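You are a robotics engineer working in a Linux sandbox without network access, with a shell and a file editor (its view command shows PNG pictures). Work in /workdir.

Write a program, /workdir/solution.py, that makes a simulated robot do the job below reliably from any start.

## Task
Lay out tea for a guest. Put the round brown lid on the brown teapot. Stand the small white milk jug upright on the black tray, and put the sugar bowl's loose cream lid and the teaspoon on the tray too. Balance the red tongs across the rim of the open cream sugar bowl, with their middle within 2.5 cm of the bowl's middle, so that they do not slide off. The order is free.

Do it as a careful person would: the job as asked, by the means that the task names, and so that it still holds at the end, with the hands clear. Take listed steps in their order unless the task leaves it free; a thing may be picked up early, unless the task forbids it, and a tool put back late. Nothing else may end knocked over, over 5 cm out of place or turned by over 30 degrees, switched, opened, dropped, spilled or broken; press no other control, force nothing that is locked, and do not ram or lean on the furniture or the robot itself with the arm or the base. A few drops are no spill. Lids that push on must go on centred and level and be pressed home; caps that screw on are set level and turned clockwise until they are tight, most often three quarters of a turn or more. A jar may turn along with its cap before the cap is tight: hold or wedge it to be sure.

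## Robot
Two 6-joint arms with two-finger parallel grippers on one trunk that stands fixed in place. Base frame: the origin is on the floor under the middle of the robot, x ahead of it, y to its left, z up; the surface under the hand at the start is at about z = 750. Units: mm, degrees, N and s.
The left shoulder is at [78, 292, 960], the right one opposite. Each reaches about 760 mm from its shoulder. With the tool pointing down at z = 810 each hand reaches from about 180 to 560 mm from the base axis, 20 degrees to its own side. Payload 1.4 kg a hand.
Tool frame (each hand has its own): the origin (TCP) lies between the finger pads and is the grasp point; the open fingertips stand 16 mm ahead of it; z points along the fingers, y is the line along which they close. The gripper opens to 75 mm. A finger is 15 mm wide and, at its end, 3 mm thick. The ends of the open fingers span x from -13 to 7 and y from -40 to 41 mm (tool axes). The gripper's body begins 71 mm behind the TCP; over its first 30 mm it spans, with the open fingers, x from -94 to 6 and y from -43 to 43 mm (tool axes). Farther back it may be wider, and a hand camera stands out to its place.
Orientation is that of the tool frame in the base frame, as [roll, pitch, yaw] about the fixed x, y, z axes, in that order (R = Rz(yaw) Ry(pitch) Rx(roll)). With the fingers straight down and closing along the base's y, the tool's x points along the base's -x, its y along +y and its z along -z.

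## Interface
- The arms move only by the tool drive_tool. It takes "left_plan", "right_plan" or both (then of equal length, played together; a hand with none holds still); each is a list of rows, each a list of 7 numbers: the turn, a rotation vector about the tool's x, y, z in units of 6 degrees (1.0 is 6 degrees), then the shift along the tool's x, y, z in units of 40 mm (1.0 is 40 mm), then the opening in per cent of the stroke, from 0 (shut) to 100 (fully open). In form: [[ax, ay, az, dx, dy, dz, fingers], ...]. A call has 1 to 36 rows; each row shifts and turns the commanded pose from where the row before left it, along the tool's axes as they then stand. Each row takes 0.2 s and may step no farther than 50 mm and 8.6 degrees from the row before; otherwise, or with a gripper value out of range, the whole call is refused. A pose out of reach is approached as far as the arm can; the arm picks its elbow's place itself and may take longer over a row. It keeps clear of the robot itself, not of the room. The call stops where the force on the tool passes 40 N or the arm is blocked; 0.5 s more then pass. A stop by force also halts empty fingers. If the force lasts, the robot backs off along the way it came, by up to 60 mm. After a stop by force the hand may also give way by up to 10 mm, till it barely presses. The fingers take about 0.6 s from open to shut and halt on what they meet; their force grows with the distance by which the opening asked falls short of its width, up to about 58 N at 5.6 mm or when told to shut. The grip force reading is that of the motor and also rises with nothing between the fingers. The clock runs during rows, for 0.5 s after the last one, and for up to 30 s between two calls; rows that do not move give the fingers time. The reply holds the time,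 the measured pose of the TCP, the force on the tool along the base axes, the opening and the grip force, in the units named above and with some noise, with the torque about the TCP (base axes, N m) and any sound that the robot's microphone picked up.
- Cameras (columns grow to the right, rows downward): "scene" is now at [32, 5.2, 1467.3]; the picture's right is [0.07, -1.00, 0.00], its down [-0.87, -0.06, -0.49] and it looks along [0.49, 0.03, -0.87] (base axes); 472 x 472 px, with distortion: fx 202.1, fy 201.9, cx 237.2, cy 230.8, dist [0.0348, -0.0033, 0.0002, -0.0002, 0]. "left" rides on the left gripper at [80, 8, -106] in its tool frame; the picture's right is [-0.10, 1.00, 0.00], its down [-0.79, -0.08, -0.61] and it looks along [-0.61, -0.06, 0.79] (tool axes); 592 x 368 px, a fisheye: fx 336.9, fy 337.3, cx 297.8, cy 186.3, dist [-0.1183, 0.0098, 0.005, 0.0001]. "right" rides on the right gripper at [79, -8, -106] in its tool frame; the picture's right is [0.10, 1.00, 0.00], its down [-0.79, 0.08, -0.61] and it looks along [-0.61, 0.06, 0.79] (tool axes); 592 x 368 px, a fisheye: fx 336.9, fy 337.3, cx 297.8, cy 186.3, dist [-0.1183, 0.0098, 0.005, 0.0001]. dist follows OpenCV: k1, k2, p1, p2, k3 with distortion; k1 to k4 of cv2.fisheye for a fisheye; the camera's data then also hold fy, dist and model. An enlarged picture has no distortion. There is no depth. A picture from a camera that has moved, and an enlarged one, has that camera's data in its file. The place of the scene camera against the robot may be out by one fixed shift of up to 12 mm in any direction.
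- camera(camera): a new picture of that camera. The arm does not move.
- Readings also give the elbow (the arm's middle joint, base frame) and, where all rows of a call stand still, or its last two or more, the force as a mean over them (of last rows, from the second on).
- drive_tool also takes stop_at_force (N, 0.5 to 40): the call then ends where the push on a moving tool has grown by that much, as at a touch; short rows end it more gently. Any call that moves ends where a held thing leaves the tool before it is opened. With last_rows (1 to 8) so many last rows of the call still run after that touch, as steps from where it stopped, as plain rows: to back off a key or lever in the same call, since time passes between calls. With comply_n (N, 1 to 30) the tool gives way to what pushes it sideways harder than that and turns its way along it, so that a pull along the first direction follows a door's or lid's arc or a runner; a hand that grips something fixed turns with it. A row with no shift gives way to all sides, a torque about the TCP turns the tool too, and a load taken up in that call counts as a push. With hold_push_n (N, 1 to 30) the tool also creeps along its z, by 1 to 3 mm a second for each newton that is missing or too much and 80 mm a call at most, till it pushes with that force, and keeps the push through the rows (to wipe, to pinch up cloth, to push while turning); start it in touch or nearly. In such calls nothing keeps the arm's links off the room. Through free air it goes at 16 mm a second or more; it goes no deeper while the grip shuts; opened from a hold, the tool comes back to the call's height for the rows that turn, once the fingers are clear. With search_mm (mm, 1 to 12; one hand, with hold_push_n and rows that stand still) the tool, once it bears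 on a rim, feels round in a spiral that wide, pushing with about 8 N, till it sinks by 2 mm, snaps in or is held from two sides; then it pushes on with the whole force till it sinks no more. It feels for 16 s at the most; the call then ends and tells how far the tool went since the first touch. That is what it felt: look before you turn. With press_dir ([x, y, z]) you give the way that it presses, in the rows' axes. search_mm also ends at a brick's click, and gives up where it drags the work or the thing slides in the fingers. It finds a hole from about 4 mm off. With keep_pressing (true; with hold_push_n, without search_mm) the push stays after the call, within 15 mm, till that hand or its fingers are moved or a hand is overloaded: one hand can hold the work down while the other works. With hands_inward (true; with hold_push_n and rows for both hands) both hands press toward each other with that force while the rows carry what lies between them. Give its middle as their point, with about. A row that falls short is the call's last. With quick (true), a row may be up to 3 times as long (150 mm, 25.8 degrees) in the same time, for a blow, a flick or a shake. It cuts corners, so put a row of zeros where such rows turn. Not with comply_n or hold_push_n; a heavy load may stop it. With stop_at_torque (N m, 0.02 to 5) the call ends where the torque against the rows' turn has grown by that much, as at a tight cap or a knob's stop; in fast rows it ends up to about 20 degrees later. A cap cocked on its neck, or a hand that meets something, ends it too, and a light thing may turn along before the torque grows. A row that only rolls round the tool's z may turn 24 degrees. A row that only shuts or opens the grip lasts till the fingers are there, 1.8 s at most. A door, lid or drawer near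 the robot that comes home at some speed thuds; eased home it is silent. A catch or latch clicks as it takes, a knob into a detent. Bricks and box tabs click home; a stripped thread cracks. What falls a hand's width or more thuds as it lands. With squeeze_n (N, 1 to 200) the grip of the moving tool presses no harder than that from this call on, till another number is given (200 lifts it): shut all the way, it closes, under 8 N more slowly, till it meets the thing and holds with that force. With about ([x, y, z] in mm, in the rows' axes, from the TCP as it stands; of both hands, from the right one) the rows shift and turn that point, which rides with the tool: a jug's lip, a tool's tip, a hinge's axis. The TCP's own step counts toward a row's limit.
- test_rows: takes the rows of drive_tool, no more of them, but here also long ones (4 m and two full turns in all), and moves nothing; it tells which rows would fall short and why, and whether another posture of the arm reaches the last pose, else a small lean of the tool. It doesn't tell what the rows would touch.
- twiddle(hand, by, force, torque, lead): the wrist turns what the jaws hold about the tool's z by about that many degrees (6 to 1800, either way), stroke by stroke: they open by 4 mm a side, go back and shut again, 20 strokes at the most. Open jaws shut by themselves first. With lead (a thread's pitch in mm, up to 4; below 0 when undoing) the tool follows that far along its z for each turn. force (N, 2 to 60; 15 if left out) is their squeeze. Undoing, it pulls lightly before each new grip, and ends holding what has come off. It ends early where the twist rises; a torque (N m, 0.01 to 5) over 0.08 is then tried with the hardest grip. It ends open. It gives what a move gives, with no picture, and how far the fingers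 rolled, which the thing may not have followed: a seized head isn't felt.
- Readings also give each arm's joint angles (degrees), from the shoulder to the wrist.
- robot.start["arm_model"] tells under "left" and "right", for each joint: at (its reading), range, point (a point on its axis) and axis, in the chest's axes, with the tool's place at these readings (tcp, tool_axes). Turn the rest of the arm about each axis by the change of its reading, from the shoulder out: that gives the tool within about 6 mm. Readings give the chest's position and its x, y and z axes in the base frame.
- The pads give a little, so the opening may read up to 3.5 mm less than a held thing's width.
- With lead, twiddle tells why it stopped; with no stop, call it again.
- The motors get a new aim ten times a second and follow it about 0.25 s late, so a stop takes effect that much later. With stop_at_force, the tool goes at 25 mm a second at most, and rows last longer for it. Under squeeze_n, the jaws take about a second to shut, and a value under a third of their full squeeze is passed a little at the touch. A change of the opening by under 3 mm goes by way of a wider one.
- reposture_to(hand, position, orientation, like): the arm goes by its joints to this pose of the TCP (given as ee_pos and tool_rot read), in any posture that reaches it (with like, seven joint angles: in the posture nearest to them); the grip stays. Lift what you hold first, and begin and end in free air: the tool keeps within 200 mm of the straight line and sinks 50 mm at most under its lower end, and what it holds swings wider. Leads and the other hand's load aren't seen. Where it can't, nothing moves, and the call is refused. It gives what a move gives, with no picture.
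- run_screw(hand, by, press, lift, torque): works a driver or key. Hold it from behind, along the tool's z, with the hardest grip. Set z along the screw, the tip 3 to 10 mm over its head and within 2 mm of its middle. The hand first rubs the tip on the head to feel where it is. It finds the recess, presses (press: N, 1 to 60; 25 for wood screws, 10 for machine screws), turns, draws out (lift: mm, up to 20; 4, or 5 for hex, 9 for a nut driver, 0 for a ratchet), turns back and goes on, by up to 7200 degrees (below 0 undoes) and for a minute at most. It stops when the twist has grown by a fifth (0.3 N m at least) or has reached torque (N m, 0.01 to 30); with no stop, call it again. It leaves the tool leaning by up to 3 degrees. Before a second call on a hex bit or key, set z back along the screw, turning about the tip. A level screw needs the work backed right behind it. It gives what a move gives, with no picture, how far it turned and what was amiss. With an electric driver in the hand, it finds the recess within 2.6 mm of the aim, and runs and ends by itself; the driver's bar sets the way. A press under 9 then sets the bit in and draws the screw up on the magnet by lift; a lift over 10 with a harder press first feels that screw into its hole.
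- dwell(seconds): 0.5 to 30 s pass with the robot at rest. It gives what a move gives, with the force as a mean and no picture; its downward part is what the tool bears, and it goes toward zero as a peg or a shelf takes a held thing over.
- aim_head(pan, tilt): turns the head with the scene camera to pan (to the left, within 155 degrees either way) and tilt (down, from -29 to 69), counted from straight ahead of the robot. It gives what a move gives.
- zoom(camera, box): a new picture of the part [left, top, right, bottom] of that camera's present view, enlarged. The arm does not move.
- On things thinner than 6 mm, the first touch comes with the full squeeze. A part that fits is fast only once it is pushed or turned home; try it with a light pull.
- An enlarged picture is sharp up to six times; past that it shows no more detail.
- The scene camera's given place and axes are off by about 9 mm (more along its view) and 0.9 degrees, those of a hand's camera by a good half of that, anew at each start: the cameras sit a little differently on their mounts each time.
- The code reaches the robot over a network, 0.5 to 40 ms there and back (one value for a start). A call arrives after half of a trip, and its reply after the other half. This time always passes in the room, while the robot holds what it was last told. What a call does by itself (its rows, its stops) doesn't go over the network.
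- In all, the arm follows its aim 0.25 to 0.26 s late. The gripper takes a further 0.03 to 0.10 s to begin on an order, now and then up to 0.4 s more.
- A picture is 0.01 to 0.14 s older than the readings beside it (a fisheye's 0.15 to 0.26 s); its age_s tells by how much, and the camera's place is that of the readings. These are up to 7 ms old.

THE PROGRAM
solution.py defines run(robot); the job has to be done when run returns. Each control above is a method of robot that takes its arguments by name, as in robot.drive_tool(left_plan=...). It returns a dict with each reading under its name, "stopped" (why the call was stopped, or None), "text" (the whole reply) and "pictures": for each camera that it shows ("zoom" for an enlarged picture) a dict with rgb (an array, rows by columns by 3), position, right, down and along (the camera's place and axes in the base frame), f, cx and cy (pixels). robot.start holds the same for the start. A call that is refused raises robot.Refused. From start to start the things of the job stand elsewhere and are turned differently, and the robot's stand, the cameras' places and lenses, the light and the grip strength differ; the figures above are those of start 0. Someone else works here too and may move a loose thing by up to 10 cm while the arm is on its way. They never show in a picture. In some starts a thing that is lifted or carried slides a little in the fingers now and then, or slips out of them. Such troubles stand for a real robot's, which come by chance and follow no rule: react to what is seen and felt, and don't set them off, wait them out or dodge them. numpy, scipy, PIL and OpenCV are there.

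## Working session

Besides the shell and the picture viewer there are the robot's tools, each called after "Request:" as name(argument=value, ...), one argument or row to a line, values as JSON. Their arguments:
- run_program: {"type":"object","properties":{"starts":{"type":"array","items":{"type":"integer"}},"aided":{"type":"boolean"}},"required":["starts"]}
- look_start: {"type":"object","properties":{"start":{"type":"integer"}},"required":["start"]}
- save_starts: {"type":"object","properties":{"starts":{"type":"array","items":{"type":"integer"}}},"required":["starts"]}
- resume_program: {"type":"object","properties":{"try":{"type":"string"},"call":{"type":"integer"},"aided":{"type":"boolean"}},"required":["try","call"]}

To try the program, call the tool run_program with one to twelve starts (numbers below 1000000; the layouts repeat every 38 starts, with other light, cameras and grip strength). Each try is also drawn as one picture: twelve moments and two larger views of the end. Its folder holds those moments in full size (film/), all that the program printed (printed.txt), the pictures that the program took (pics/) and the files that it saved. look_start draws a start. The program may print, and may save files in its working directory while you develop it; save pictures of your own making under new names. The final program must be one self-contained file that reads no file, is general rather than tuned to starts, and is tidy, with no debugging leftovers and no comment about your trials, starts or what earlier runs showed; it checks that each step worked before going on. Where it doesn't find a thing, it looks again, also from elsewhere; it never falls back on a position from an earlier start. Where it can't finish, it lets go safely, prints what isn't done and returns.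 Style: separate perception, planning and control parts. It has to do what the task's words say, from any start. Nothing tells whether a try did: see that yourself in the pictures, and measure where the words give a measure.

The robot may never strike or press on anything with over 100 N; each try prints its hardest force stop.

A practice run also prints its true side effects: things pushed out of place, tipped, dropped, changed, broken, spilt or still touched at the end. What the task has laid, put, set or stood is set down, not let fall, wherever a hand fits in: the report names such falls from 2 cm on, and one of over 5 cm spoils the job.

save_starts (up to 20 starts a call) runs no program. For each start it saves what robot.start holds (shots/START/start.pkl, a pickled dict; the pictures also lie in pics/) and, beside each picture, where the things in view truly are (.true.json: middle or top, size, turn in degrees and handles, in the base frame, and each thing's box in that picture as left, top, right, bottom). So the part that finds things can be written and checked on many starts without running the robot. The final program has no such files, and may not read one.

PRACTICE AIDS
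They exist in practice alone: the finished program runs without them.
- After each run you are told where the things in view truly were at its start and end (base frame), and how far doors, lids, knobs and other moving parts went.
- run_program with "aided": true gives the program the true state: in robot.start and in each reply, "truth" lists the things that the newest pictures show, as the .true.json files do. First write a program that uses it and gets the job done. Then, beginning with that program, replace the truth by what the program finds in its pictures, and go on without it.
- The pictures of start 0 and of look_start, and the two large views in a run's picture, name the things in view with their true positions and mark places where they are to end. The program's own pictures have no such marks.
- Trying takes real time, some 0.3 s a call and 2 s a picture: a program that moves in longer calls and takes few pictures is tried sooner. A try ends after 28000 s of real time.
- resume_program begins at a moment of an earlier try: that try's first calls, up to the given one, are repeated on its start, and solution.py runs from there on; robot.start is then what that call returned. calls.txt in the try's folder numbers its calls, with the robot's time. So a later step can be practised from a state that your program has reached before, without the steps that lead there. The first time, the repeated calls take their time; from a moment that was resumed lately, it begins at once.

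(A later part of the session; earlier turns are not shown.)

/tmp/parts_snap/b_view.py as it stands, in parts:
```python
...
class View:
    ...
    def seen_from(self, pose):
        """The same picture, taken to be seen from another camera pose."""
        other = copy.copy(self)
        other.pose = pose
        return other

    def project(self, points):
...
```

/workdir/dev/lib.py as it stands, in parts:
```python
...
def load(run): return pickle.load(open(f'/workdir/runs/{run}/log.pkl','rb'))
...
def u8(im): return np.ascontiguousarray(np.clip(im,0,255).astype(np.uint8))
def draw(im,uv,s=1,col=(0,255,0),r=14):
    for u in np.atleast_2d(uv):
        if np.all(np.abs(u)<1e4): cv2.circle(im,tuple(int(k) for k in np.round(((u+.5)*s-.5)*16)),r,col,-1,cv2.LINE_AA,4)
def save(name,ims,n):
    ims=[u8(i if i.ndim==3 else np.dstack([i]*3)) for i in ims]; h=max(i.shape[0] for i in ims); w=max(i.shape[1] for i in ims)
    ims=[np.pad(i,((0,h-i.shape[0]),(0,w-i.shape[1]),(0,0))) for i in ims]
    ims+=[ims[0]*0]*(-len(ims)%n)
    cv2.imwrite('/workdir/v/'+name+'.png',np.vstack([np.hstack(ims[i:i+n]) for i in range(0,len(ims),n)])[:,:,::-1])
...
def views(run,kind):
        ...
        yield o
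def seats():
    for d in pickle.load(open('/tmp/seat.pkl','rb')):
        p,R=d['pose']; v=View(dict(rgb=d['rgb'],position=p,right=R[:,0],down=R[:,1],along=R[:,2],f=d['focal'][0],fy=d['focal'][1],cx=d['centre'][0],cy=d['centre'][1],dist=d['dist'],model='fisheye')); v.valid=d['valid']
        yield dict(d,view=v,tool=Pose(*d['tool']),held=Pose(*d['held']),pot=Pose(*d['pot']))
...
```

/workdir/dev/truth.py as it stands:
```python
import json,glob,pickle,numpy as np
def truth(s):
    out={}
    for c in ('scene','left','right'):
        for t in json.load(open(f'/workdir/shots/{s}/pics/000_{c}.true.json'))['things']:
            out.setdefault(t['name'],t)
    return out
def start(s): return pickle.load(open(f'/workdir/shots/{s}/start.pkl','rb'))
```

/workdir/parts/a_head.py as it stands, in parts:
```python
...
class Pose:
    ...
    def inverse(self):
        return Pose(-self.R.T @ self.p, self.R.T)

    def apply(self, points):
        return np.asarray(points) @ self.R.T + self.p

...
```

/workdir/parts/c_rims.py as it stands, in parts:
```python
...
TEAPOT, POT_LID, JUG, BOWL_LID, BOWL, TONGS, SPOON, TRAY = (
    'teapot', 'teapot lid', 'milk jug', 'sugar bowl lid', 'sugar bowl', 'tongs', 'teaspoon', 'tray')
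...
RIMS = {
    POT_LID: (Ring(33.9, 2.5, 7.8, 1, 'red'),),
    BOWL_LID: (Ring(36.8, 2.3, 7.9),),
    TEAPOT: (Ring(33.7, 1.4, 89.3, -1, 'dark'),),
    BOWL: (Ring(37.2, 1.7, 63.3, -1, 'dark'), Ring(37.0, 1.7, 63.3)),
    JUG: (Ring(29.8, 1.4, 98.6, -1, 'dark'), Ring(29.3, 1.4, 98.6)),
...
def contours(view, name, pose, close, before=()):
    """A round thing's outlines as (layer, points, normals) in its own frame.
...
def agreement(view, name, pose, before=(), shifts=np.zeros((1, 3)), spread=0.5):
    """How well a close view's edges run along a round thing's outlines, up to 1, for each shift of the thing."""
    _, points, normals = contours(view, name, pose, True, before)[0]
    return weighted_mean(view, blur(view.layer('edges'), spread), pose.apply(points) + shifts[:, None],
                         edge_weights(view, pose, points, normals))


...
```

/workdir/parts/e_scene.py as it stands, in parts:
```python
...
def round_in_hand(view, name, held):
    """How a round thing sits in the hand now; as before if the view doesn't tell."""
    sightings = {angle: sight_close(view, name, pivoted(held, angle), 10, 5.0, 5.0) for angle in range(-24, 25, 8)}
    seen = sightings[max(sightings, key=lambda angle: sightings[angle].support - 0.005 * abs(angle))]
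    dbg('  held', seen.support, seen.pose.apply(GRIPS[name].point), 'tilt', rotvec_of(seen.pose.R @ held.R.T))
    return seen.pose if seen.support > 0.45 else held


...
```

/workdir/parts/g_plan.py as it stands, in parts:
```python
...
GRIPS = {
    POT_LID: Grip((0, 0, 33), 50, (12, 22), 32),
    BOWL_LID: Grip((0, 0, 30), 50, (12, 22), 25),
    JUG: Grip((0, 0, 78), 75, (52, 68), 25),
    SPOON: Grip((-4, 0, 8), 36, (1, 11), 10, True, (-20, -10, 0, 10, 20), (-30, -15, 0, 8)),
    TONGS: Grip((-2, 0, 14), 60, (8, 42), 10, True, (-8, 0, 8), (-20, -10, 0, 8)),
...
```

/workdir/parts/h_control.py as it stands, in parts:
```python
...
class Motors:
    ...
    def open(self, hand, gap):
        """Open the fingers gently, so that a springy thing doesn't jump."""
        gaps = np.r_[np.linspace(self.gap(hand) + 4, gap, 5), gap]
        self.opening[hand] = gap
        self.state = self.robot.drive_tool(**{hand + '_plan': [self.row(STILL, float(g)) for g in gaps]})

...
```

View /workdir/v/a.png

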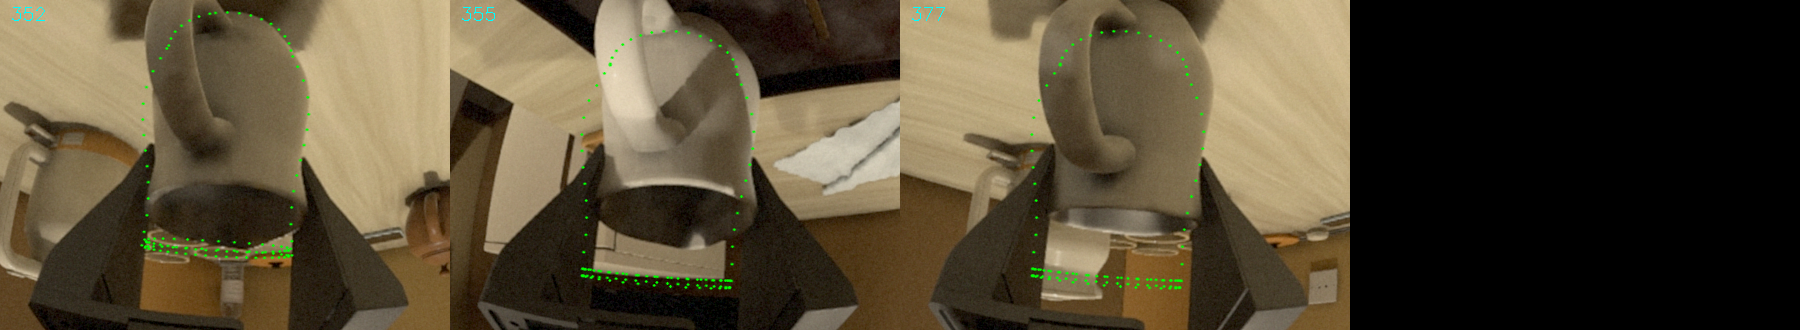

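```bash
cd /workdir/dev; cat > t54.py <<'E'
from lib import *
# cache all in-hand views of round things
D=[]
for run in sys.argv[1:]:
    first=None
    for o in views(run,'hand'):
        if o['load'] not in RIMS: first=None; continue
        first=first or o['held']; n=o['load']
        if n==POT_LID: continue
        v=o['view'].seen_from(o['tool'].inverse()@o['view'].pose); T={t['name']:t for t in o['truth']}
        D.append(dict(run=run,i=o['i'],name=n,rgb=v.rgb.astype(np.uint8),valid=v.valid,pose=(v.pose.p,v.pose.R),focal=v.focal,centre=v.centre,dist=v.dist,tool=(o['tool'].p,o['tool'].R),held=o['held'],pot=first,tilt=T.get(n,{}).get('tilt')))
old=pickle.load(open('/tmp/held.pkl','rb')) if os.path.exists('/tmp/held.pkl') else []
pickle.dump([d for d in old if d['run'] not in sys.argv[1:]]+D,open('/tmp/held.pkl','wb')); print(len(D))
E
sed -i "s/^def seats():/def seats(f='seat'):/; s#pickle.load(open('/tmp/seat.pkl','rb')):#pickle.load(open('/tmp/'+f+'.pkl','rb')):#" lib.py
python3 t54.py $(ls ../runs | grep -E '^(018|02)')
cat > t55.py <<'E'
from lib import *
ims=[]; R=[]
for o in seats('held'):
    if o['name']!=JUG: continue
    v=o['view']; h=o['pot']; p=round_in_hand(v,JUG,h); g=p.apply(GRIPS[JUG].point)-h.apply(GRIPS[JUG].point)
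    tilt=np.degrees(np.arccos((o['tool']@p).R[2,2])); s=agreement(v,JUG,p)[0]; R.append((s,*g,tilt-(o['tilt'] or 0)))
    if np.linalg.norm(g)>7 or abs(R[-1][-1])>4:
        print(o['run'],o['i'],np.round(R[-1],2),o['tilt'])
        im=u8((v.rgb/255)**.7*255); draw(im,v.project(p.apply(contours(v,JUG,p,True)[0][1]))[::2],r=12); cv2.putText(im,o['run'][9:]+' '+str(o['i']),(150,320),0,.6,(0,255,255)); ims.append(im[:330,140:440])
R=np.array(R); print(len(R),np.percentile(R,[5,50,95],axis=0)); save('a',ims[:18],6)
E
time python3 t55.py
```

```text
172
018_start15 333 [ 0.6   1.77 -2.68 -6.43  6.64] 1
018_start15 336 [ 0.51  2.19 -2.1  -6.45 -7.11] 8
018_start19 326 [ 0.62  5.07 -0.6  -3.93  4.29] 2
018_start28 288 [ 0.49 -8.23  4.31  6.54  0.9 ] 0
020_start13 560 [0.62 2.14 0.82 5.49 9.12] 1
020_start3 529 [ 0.6  11.32 -0.42  2.47  4.79] 1
020_start3 532 [ 0.69 10.45  0.15  3.8   0.81] 7
020_start33 237 [ 0.64  7.16 -0.1   7.06  0.79] 1
020_start33 240 [ 0.71  9.24 -1.04  2.82 -0.8 ] 4
020_start36 338 [ 0.63 -2.   -0.22 -1.71  7.44] 0
020_start36 341 [ 0.52  1.63 -1.12 -5.28 -6.82] 11
021_start16 294 [ 0.58 -0.53  0.36 -6.11  4.32] 2
021_start18 268 [  0.65 -10.05  -0.07  -0.59   9.29] 0
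021_start21 292 [ 0.58 -9.06 -0.1   4.38  7.17] 1
021_start23 295 [ 0.6   4.01 -0.69 -3.88  7.24] 0
021_start23 298 [ 0.68 -8.76  1.31  0.73  7.68] 8
021_start24 293 [ 0.69  3.32  0.31 -6.17 -5.89] 6
021_start26 266 [ 0.68  2.09 -0.56 -4.98  6.44] 0
021_start26 269 [ 0.65  3.57 -2.58 -6.89 -5.64] 9
022_start30 297 [ 0.63  0.44  0.73 -0.87  4.57] 0
022_start32 387 [0.49 6.82 0.02 3.67 2.43] 3
022_start35 352 [ 0.58 -9.55 -1.97 -7.68  3.55] 5
022_start35 377 [ 0.62 -7.47 -0.87  1.23  6.81] 3
85 [[ 0.51 -8.08 -1.22 -6.16 -3.38]
 [ 0.64 -0.57  0.13 -1.77  0.69]
 [ 0.76  6.47  2.09  3.78  7.23]]
real	0m38.339s
user	0m35.433s
sys	0m3.038s
```

View /workdir/v/a.png

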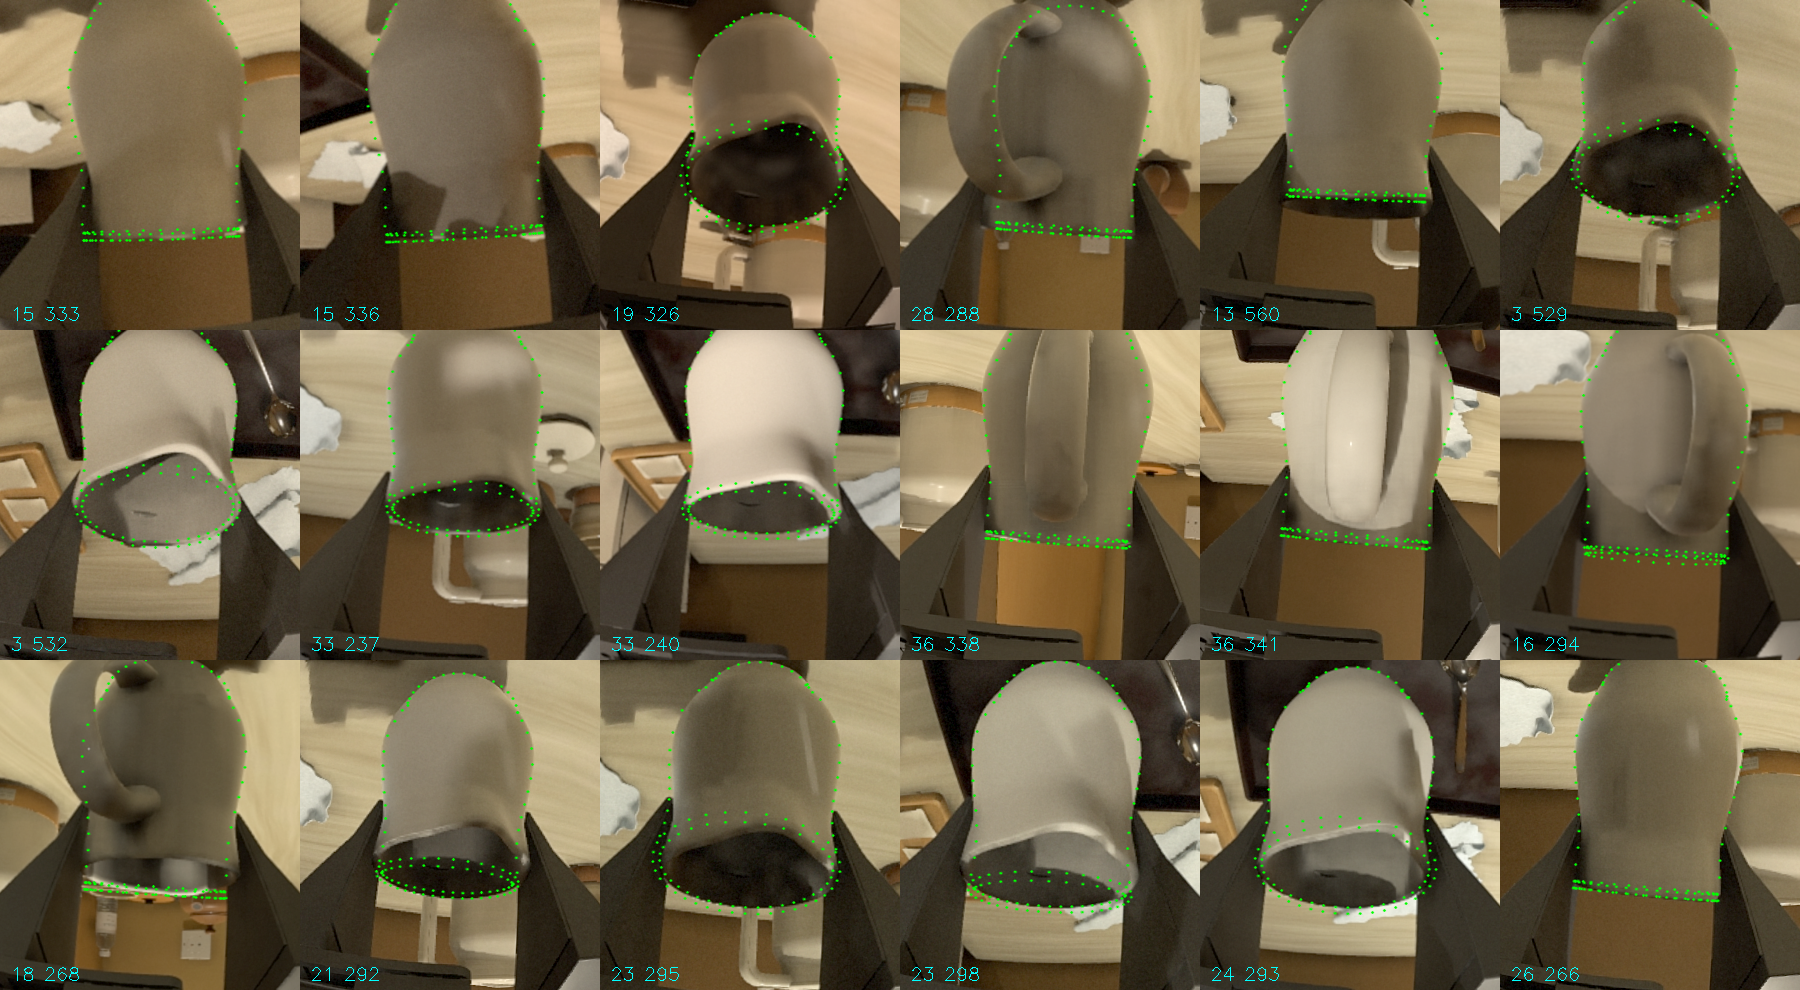

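```bash
cd /workdir && cat build.sh && wc -l parts/*.py && ls dev | head -100
```

```text
#!/bin/bash
# usage: build.sh [experiment file]
cd /workdir
cat parts/[a-y]_*.py $1 dev/rec.py > solution.py
python3 -m py_compile solution.py
  102 parts/a_head.py
   35 parts/a_kin.py
  166 parts/b_view.py
  278 parts/c_rims.py
  115 parts/d_stencil.py
   49 parts/e_hand.py
  219 parts/e_scene.py
  147 parts/f_calib.py
  338 parts/g_plan.py
  233 parts/h_control.py
  298 parts/i_job.py
 1980 total
a1.py
a2.py
a3.py
a4.py
a5.py
a6.py
a7.py
base0.py
e1.py
e2.py
e20.py
e21.py
e3.py
e30.py
e4.py
e5.py
e6.py
e7.py
e8.py
ed.py
f.sh
fit.py
geo.py
handcal.pkl
handobs.pkl
hv.py
kin.py
lib.py
p0.py
pv.py
rec.py
replay.py
scenecal.pkl
sum.py
t1.py
t10.py
t11.py
t12.py
t13.py
t14.py
t15.py
t16.py
t17.py
t18.py
t19.py
t2.py
t20.py
t21.py
t22.py
t23.py
t24.py
t25.py
t26.py
t27.py
t28.py
t29.py
t3.py
t30.py
t31.py
t32.py
t33.py
t34.py
t35.py
t36.py
t37.py
t38.py
t39.py
t4.py
t40.py
t41.py
t42.py
t43.py
t44.py
t45.py
t46.py
t47.py
t48.py
t49.py
t5.py
t50.py
t51.py
t52.py
t53.py
t54.py
t55.py
t6.py
t7.py
t8.py
t9.py
truth.py
```

```bash
cd /workdir && cat parts/e_scene.py
```

```text
# ---- The whole desk ----

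POT_LID_SEAT = 84.0
TONGS_SEAT = 59.0
# The middle of the tongs in their own frame, and the height at which each flat thing shows best.
TONGS_MIDDLE = vec(-3, 4, 0)
SEEN_AT = {JUG: 98.6, BOWL_LID: 8.0, POT_LID: 8.0, SPOON: 8.0, TONGS: 17.0}


def on_tray(tray, points, margin=0.0):
    return bool(np.all(np.abs(tray.local(points)[..., :2]) < TRAY_HALF - 4 - margin))


def at_level(view, name, pose, z):
    """The pose of a thing seen at `pose` if it truly stands at height z."""
    x, y, _ = view.at_height(view.project(pose.apply(SEEN_AT[name] * UP)), z + SEEN_AT[name])[0]
    return Pose(vec(x, y, z), pose.R)


def lid_on(teapot):
    return standing(*teapot.apply(POT_LID_SEAT * UP))


def still_at(plan, name, guess, reach=12, before=()):
    """The pose of a round thing that a plan view shows near a guess, or None."""
    seen = guess and sight_close(plan, name, guess, reach, 0.0, 0.0, before)
    return standing(*seen.pose.p) if seen and seen.support > 0.55 else None


def find_teapot(plan, known):
    """The teapot's pose and whether its lid is on it; the pose is None if it isn't found."""
    if pose := find_round(plan, TEAPOT):
        return pose, False
    blobs = [standing(*plan.at_height(pixel, DESK + 55)[0, :2]) for pixel in peaks(blur(plan.layer('brown'), 25), 2, 90)]
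    for guess in [known] * bool(known) + blobs:
        pose = still_at(plan, TEAPOT, guess, 20, [(POT_LID, lid_on(guess))])
        if pose and has_colour(plan, POT_LID, lid_on(pose), 8):
            return pose, True
    return None, False


def desk_outline(plan):
    """The convex outline, in pixels, of the largest desk-coloured patch of a plan view."""
    plain = plan.valid & (plan.layer('light') > -0.45) & (np.abs(plan.layer('red')) < 0.12) & (np.abs(plan.layer('blue')) < 0.2)
    patches = cv2.findContours(cv2.erode(plain.astype(np.uint8), np.ones((7, 7))), cv2.RETR_EXTERNAL, cv2.CHAIN_APPROX_SIMPLE)[0]
    return cv2.convexHull(max(patches, key=cv2.contourArea, default=np.zeros((1, 1, 2), np.int32)))


def find_spoon(plan, things, known, doubts, least):
    """The likeliest spoon that scores at least `least`, or None.

    It lies on the desk or the tray, clear of the other things, with like ground on both sides. The place
    where it last was speaks for it; the places in `doubts`, which a close look has shown empty, against it.
    """
    others, desk, best = obstacles(things, TRAY), desk_outline(plan), None
    found = STENCILS[SPOON].search(plan, DESK, np.arange(0, 360, 5.0), count=10)
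    if known:
        found.append(STENCILS[SPOON].refine(plan, at_level(plan, SPOON, known, DESK), 20, 12))
    for pose, score in found:
        ground = [np.nan_to_num(plan.values('light', pose.apply(line((-60, y, 0), (10, y, 0), 15)))) for y in (-10, 10)]
        score -= 0.3 * min(abs(np.median(ground[0] - ground[1])), 1)
        score += 0.15 * bool(known and span(pose.p - known.p) < 25)
        score -= 0.2 * sum(span(pose.p - place) < 25 for place in doubts)
        lies = (cv2.pointPolygonTest(desk, plan.project(pose.p).tolist(), True) > 8
                or (TRAY in things and on_tray(things[TRAY], pose.p)))
        if score > least and lies and clearance(pose.apply(line((-60, 0, 0), (60, 0, 0), 13)), others) > -2:
            best, least = pose, score
    dbg('  spoon', least)
    return best


def find_tray(plan, known):
    """The likeliest tray, or None; the place where it last was speaks for it."""
    found = [(score + 0.15 * bool(known and span(pose.p - known.p) < 25), pose)
             for pose, score in STENCILS[TRAY].search(plan, DESK, np.arange(0, 180, 4.0), shrink=4)]
    score, pose = max(found, key=lambda item: item[0])
    return pose if score > 0.55 else None


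def find_tongs(plan, things):
    pose, score = STENCILS[TONGS].search(plan, DESK, np.arange(0, 360, 7.5))[0]
    if score < 0.35:
        return None
    raised = at_level(plan, TONGS, pose, DESK + TONGS_SEAT)
    if BOWL in things and span(raised.p - things[BOWL].p) < 55:
        pose, score = STENCILS[TONGS].refine(plan, raised, 12, 5)
    dbg('  tongs', score)
    return pose


def read_desk(plan, known, doubts, least):
    """The poses of all things of the job that a plan view shows; `known` tells where they last were."""
    things, plain = {}, plan.without('scarlet')
    if tray := find_tray(plan, known.get(TRAY)):
        things[TRAY] = tray
    for name in (BOWL, JUG, BOWL_LID):
        others = [pose for other, pose in things.items() if pose and other != TRAY]
        things[name] = still_at(plain, name, known.get(name)) or find_round(plain, name, others)
    things[TEAPOT], covered = find_teapot(plan, known.get(TEAPOT))
    things[POT_LID] = lid_on(things[TEAPOT]) if covered else find_round(plan, POT_LID)
    things = {name: pose for name, pose in things.items() if pose}
    for name, yaw_of in ((TEAPOT, yaw_of_teapot), (JUG, yaw_of_jug)):
        if name in things:
            things[name] = standing(*things[name].p, yaw_of(plan, things[name].p))
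    if tongs := find_tongs(plan, things):
        things[TONGS] = tongs
    if spoon := find_spoon(plan, things, known.get(SPOON), doubts, least):
        things[SPOON] = spoon
    for name in SEEN_AT.keys() & things.keys():
        if tray and things[name].p[2] < TRAY_FLOOR and on_tray(tray, things[name].p):
            things[name] = at_level(plan, name, things[name], TRAY_FLOOR)
    return things


def bare_places(plan):
    """Places on the near part of the desk round which a plan view shows nothing but the desk."""
    places = block(np.arange(300, 541, 30), np.arange(-150, 301, 30), [DESK])
    patch = np.r_[25 * ROUND[::6], 50 * ROUND[::3], 75 * ROUND[::2]] + places[:, None]
    odd = sum(np.abs(plan.values(layer, patch)) > limit for layer, limit in (('light', 0.6), ('red', 0.12), ('blue', 0.2)))
    return places[(odd > 0).mean(1) < 0.05]


# ---- Close looks ----

def sight_tipped(view, name, place, reach):
    """A lid that may lie askew, as on the edge of the teapot's opening or on another thing."""
    guesses = [standing(*place)] + [Pose(place + 4 * UP, turn(16 * axis)) for axis in ROUND[::9]]
    return max((sight_close(view, name, guess, reach, 4.0, 4.0) for guess in guesses), key=lambda seen: seen.support)


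def locate(view, name, things, reach, before=()):
    """The pose of a thing within about `reach` mm of its known place in a hand view, or None."""
    guess = things[name]
    if support_of(name, guess.p[2]) == TEAPOT:
        seen = sight_tipped(view, name, lid_on(things[TEAPOT]).p, 12)
        return seen.pose if seen.support > 0.45 else None
    if name in RIMS:
        view = view.without('scarlet')
        seen = sight_close(view, name, guess, reach, 4.0, 0.5, before)
        pose = guess.shifted(rim_centre(name, seen.pose) - rim_centre(name, guess))
        dbg('  locate', name, seen.support, pose.p - guess.p, seen.pose.R[:2, 2])
        if name in LIDS and seen.support < 0.7:
            tipped = sight_tipped(view, name, guess.p, reach)
            dbg('  tipped', tipped.support, tipped.pose.p - guess.p, tipped.pose.R[:2, 2])
            if tipped.support > max(seen.support + 0.12, 0.55):
                return tipped.pose
        return pose if seen.support > 0.45 else None
    x, y, z = guess.p
    plan = plan_view([view], view.pose.p, (x - 130, x + 130), (y - 130, y + 130), z=z + SEEN_AT[name])
    plan.valid = cv2.erode(plan.valid.astype(np.uint8), np.ones((5, 5))) > 0
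    pose, score = STENCILS[name].refine(plan, guess, reach, reach / 7)
    dbg('  locate', name, score, pose.p - guess.p, wrap(bearing(pose.R[:, 0]) - bearing(guess.R[:, 0])))
    return pose if score > (0.4 if name == SPOON else 0.3) else None


def lid_is_seated(view, teapot):
    """Whether a hand view shows the lid level and, across the line of sight, where it sits on the teapot."""
    lid = sight_tipped(view, POT_LID, lid_on(teapot).p, 12)
    pot = sight_close(view, TEAPOT, teapot, 10, 3.0, 0.5, [(POT_LID, lid.pose)])
    centre = rim_centre(POT_LID, lid.pose)
    off = np.cross(centre - rim_centre(POT_LID, lid_on(pot.pose)), unit(centre - view.pose.p))
    tilt = np.degrees(np.arccos(lid.pose.R[2, 2]))
    dbg('  check lid', lid.support, tilt, pot.support, np.linalg.norm(off))
    return bool(lid.support > 0.45 and tilt < 5 and np.linalg.norm(off) < 7)


def tray_is_at(view, tray, place, before):
    """Whether the tray's sides near a place are where expected, as far as the things in `before` leave them in view."""
    brightness = blur(view.rgb.mean(2), 2)
    for outward in heading(vec(0, 90, 180, 270)):
        edge = (outward + np.linspace(-0.8, 0.8, 17)[:, None] * np.cross(UP, outward)) * [*TRAY_HALF, 0]
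        probes = tray.apply(edge + vec(-20 * outward + 10 * UP, 20 * outward, 20 * outward + 20 * UP)[:, None])
        pixels = view.project(probes)
        shown = view.shows(pixels).all(0) & (span(tray.apply(edge) - place) < 150)
        for other in before:
            shown &= ~hidden_by(*other, view.pose.p, probes.reshape(-1, 3), 4.0).reshape(3, -1).any(0)
        inside, *outside = sample(brightness, pixels)[:, shown]
        dbg('  tray', shown.sum(), np.sum(np.max(outside, 0) > 1.5 * inside + 8))
        if shown.sum() > 4 and np.mean(np.max(outside, 0) > 1.5 * inside + 8) < 0.3:
            return False
    return True


# ---- Things in the hand; views and poses are in tool axes ----

def pivoted(held, angle):
    """A held thing's pose once it has turned between the pads."""
    R = turn([0, angle, 0])
    return Pose(PAD - R @ PAD, R) @ held


def round_in_hand(view, name, held):
    """How a round thing sits in the hand now; as before if the view doesn't tell."""
    sightings = {angle: sight_close(view, name, pivoted(held, angle), 10, 5.0, 5.0) for angle in range(-24, 25, 8)}
    seen = sightings[max(sightings, key=lambda angle: sightings[angle].support - 0.005 * abs(angle))]
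    dbg('  held', seen.support, seen.pose.apply(GRIPS[name].point), 'tilt', rotvec_of(seen.pose.R @ held.R.T))
    return seen.pose if seen.support > 0.45 else held


def tongs_in_hand(view, first, held):
    """How the squeezed tongs sit in the hand now, given the view and their pose from when they were grasped."""
    def red_along(view, pose):
        pixels = view.project(pose.apply(strip))
        red = ramp(sample(view.layer('red'), pixels).max(0), 0.4, 0.75)
        return np.where(pixels[..., 1].min(0) > 0, red, np.nan)

    def slid(angle, x, z):
        return pivoted(held, angle).shifted(vec(x, 0, z))

    strip = block(np.arange(-120, 121, 1.5), np.arange(-12, 13, 2), [18]).reshape(13, -1, 3)
    red, best = red_along(first, held), np.zeros(3)
    for step in (3, 1):
        slides = best + step * block(np.arange(-12, 13), np.arange(-4, 5), np.arange(-2, 4))
        misfits = vec(*[np.nanmean((red_along(view, slid(*slide)) - red) ** 2) for slide in slides])
        best = slides[np.argmin(misfits + slides**2 @ [2e-5, 1e-4, 2e-4])]
    dbg('  held', best, misfits.min())
    return slid(*best)
```

```bash
cd /workdir && cat parts/i_job.py
```

```text
# ======================================================================================
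# The job
# ======================================================================================

# Pitch, swing and height of the looks that calibrate a hand; the second set is for when the first isn't enough.
CALIBRATION_LOOKS = (((15, -25, 945), (35, 0, 925), (20, 25, 935)), ((25, -10, 960), (10, 10, 930), (30, 30, 970)))
# Bearing, distance, swing and pitch of the looks with which a hand searches the desk.
SEARCH_LOOKS = ((25, 420, -55, 20), (10, 270, 0, -5), (-45, 270, 0, -5), (-45, 450, 55, 25), (-10, 480, 0, 25))
# Shifts along and across the line of sight with which the teapot's lid is tried, and how far it sinks from the rim.
LID_NUDGES = ((-1, 0), (-1, 0), (1.5, 0), (-3.5, 0), (-1, 2), (-1, -2))
LID_SINK = 6.5
MOST_MOVES, MOST_FAILURES, MOST_SEARCHES = 22, 7, 3
TASKS = {POT_LID: 'the lid is not on the teapot', BOWL_LID: "the sugar bowl's lid is not on the tray",
         SPOON: 'the teaspoon is not on the tray', JUG: 'the milk jug is not on the tray',
         TONGS: 'the tongs are not across the sugar bowl'}


class Job:
    """Looks at the desk, moves one thing, and looks again, until all is laid out.

    A thing is `settled` once a hand has set it down and as long as the head sees it in its place.
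    """

    def __init__(self, robot):
        self.robot = robot
        self.motors = Motors(robot)
        self.cameras = Cameras(robot, self.motors)
        self.arms = {hand: Arm(self.motors, hand) for hand in HANDS}
        self.things, self.bare = {}, np.zeros((0, 3))
        self.failed, self.empty_places, self.doubted = [], [], []
        self.settled = set()
        self.tongs_grasped = None
        self.searches = 0

    def work(self):
        self.motors.drive({hand: [PARKED[hand]] for hand in HANDS})
        self.robot.aim_head(pan=8, tilt=56)
        self.calibrate()
        self.survey()
        for _ in range(MOST_MOVES):
            failures = Counter(move.name for move in self.failed)
            todo = [name for name in sorted(self.unfinished(), key=lambda name: failures[name] // 2)
                    if {name, GOALS[name]} <= self.things.keys() and failures[name] < MOST_FAILURES]
            move = choose_move(todo, self.things, self.bare, self.failed)
            if move is None:
                break
            self.carry_out(move)
            self.survey()
            if move.final and move.name in self.unfinished() and not any(move is other for other in self.failed):
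                print('The %s did not stay in its place.' % move.name)
                self.failed.append(move)

    def unfinished(self):
        return [name for name in GOALS if name not in self.settled]

    # ---- Getting to know the desk ----

    def calibrate(self):
        for _ in range(3):
            plan = self.cameras.desk()
            things = {name: pose for name in RIMS if (pose := find_round(plan, name))}
            if len(things) >= 3:
                break
        if not things:
            raise Setback('none of the china is in sight')
        calibration, looks, hands = Calibration(plan, things), [], HANDS
        for styles in CALIBRATION_LOOKS:
            for hand in hands:
                own = []
                for style in styles:
                    self.arms[hand].swing(look_pose(hand, self.cameras.mounts[hand], style, things))
                    own.append(self.cameras.raw_look(hand))
                self.arms[hand].swing(PARKED[hand])
                looks += own
                mount = find_mount([look.view for look in looks if look.hand == hand], self.cameras.mounts[hand])
                dbg('mount', mount and mount.p - self.cameras.mounts[hand].p)
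                calibration.arms[hand].mount = mount or self.cameras.mounts[hand]
                for look in own:
                    hide_gripper(look.view, calibration.arms[hand].mount, FULL_GAP)
            agreed = calibration.solve(looks)
            dbg('calib', agreed, calibration.head, *[a.errors for a in calibration.arms.values()])
            hands = [hand for hand in HANDS if agreed[hand] < 5 or calibration.arms[hand].mount is self.cameras.mounts[hand]]
            if not hands:
                break
        self.cameras.head = calibration.head
        for hand, arm in self.arms.items():
            arm.model = calibration.arms[hand]

    def read(self, plan):
        """The things in a plan view; a spoon that has long been missing is believed more readily."""
        return read_desk(plan, self.things, self.empty_places, 0.72 - 0.07 * self.searches * (SPOON not in self.things))

    def survey(self):
        """Find all things afresh; one that is hidden now keeps the place where it last was."""
        plan = self.cameras.desk()
        seen = self.read(plan)
        if TEAPOT in seen and POT_LID not in seen and is_done(POT_LID, self.things):
            del self.things[POT_LID]
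        self.things.update(seen)
        self.bare = bare_places(plan)
        dbg('survey', len(seen), len(self.bare), {n: np.r_[p.p, bearing(p.R[:, 0])].round(1).tolist() for n, p in seen.items()})
        if SHAPES.keys() - self.things.keys() and self.searches < MOST_SEARCHES:
            self.searches += 1
            self.search()
        self.settled = {name for name in self.settled if is_done(name, self.things)}

    def search(self):
        """Look for missing things with the hands' cameras."""
        for hand, arm in self.arms.items():
            side = 1 if hand == 'left' else -1
            for angle, radius, swing, pitch in SEARCH_LOOKS:
                missing = SHAPES.keys() - self.things.keys()
                if missing:
                    arm.swing(Pose(level(SHOULDERS[hand]) + radius * heading(side * angle) + 950 * UP,
                                   pointing(side * (angle + swing), pitch)))
                    view = self.cameras.look(arm)
                    seen = self.read(plan_view([view], view.pose.p, *DESK_AREA))
                    dbg('search', missing, list(seen))
                    self.things.update({name: seen[name] for name in missing & seen.keys()})
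            arm.swing(PARKED[hand])

    def refind(self, view, name, reach):
        """Measure a thing in a hand view."""
        found = locate(view, name, self.things, reach)
        if found is None:
            raise Setback('the %s is not where it was' % name)
        self.things[name] = found
        return found

    # ---- Moving one thing ----

    def carry_out(self, move):
        arm, origin = self.arms[move.hand], self.things[move.name]
        dbg('MOVE', move.name, move.hand, move.cost, move.final, np.degrees(np.arcsin(-move.grasp.R[2, 0])), move.grasp.p, move.goal.p)
        try:
            if self.take(arm, move):
                self.put(arm, move.seats)
        except Setback as why:
            print('Moving the %s: %s.' % (move.name, why))
            dbg('SETBACK', why)
            self.failed.append(move)
            self.recover(arm, origin)
        arm.withdraw(self.things)

    def take(self, arm, move):
        """Grasp and lift a thing. False if a close look shows that there is no need to."""
        name, planned = move.name, self.things[move.name]
        self.motors.opening[arm.hand] = GRIPS[name].gap
        lookout = first_look_pose(name, arm.hand, move.grasp, self.things)
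        arm.travel(lookout, self.things)
        arm.approach(lookout, 5, 15)
        try:
            pose = self.refind(self.cameras.look(arm), name, 20)
        except Setback:
            self.empty_places.append(planned.p)
            self.things.pop(name)
            raise
        arm.approach(moved_along(move.grasp, name, planned, pose).shifted((36 if name == JUG else 20) * UP), 3, 10)
        view = self.cameras.look(arm)
        if name == POT_LID and is_done(name, self.things) and lid_is_seated(view, self.things[TEAPOT]):
            self.settled.add(name)
            return False
        pose = self.refind(view, name, 8)
        grasp = moved_along(move.grasp, name, planned, pose)
        if name == SPOON:
            pose = pose.shifted(arm.creep(grasp) * UP)
            arm.relax()
        else:
            arm.approach(grasp, 1.5, 5)
        dbg('pad at', arm.where().local(pose.apply(GRIPS[name].point)), pose.p[2])
        arm.grasp(name, pose)
        if name == TONGS:
            self.tongs_grasped = in_tool_axes(self.cameras.look(arm), arm), arm.held
        arm.rise(LIFT)
        self.watch_load(arm)
        return True

    def watch_load(self, arm):
        """Look whether the thing is still in the hand and how it sits there. Returns the view."""
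        view = self.cameras.look(arm)
        arm.check_load()
        if arm.load == TONGS:
            arm.held = tongs_in_hand(in_tool_axes(view, arm), *self.tongs_grasped)
        elif arm.load in RIMS:
            arm.held = round_in_hand(in_tool_axes(view, arm), arm.load, arm.held)
        return view

    def carry(self, arm, seats):
        """Bring the held thing upright over one of the seats. Returns its pose on that seat and the view of it."""
        for _ in range(3):
            held = arm.held
            carry = plan_carry(arm.load, arm.hand, arm.where(), held, seats, self.things)
            if carry is None:
                raise Setback('there is no way to carry it')
            _, goal, way = carry
            dbg('carry', carry[0], goal.p, max(p.p[2] for p in way) - way[0].p[2])
            arm.follow(way[1:], 25)
            view = self.watch_load(arm)
            if support_of(arm.load, goal.p[2]) == BOWL and arm.held.angle_to(self.tongs_grasped[1]) > 7:
                raise Setback('they have slid in the fingers')
            if held.angle_to(arm.held) < 7:
                break
        return goal, view

    def put(self, arm, seats):
        """Carry the held thing to one of the seats, set it down and let go."""
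        name = arm.load
        goal, view = self.carry(arm, seats)
        on_teapot = support_of(name, goal.p[2]) == TEAPOT
        if on_teapot:
            goal = self.seat_lid(arm, goal)
        else:
            goal = self.aim_at_seat(arm, goal, view)
            above = arm.creep(goal @ arm.held.inverse())
            dbg('  touch', above)
            if above > 15:
                raise Setback('something is in its place')
        arm.let_go()
        self.things[name] = goal
        if on_teapot:
            arm.rise(18)
        if not on_teapot or lid_is_seated(self.cameras.look(arm), self.things[TEAPOT]):
            self.settled.add(name)
        arm.rise(HOVER - 18 * on_teapot)

    def aim_at_seat(self, arm, goal, view, reach=22):
        """The held thing's goal as it is now, from a view of what is to bear it."""
        name, tray = arm.load, self.things.get(TRAY)
        before = [(name, arm.where() @ arm.held)] if name in RIMS else []
        if support := support_of(name, goal.p[2]):
            old = self.things[support]
            if found := locate(view, support, self.things, reach, before):
                self.things[support] = found
                return goal.shifted(found.p - old.p)
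            self.doubt(support)
        elif tray and on_tray(tray, goal.p):
            before += [(other, self.things[other]) for other in (JUG, BOWL_LID) if other != name and other in self.things]
            if not tray_is_at(view, tray, goal.p, before):
                self.doubt(TRAY)
        return goal

    def doubt(self, support):
        """Give up the move, unless the head has seen the support again at a place where a hand missed it before."""
        place = self.things[support].p
        if not any(span(place - other) < 15 for other in self.doubted):
            self.doubted.append(place)
            raise Setback('the %s is not where it was' % support)

    def seat_lid(self, arm, goal):
        """Centre the lid over the teapot by sight and lower it till it has sunk into the opening."""
        reach = 22
        for along, across in LID_NUDGES:
            for _ in range(3):
                arm.approach((goal @ arm.held.inverse()).shifted((LID_SINK + 12) * UP), 2.5, 8)
                expected, goal, reach = goal, self.aim_at_seat(arm, goal, self.watch_load(arm), reach), 8
                if np.linalg.norm(goal.p - expected.p) < 6:
                    break
            sideways = unit(level(arm.where().R[:, 1]))
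            on_rim = (goal @ arm.held.inverse()).shifted(along * np.cross(sideways, UP) + across * sideways + LID_SINK * UP)
            arm.approach(on_rim.shifted(6 * UP), 1, 4)
            above = arm.creep(on_rim, 3.0)
            dbg('  lid above', above)
            if above < -LID_SINK / 2:
                return goal
        raise Setback('it does not sink into the opening')

    def recover(self, arm, origin):
        """Set a held thing back where it came from, or else down where it is, and clear the hand."""
        try:
            if arm.load:
                arm.rise(12)
                self.put(arm, Seats(origin.p[None], np.zeros(1)))
                return
        except Setback as why:
            dbg('SETBACK 2', why)
        self.set_down(arm)
        arm.rise(HOVER)

    def set_down(self, arm):
        with suppress(Setback):
            if arm.load:
                arm.creep(arm.where().shifted((DESK - (arm.where() @ arm.held).p[2]) * UP))
                arm.let_go()


def run(robot):
    job = Job(robot)
    try:
        job.work()
    except (Setback, robot.Refused) as why:
        print('Stopped: %s.' % why)
        for arm in job.arms.values():
            job.set_down(arm)
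            arm.withdraw(job.things)
    unfinished = job.unfinished()
    print('Not done: %s.' % '; '.join(TASKS[name] for name in unfinished) if unfinished else 'Tea is laid out.')
```

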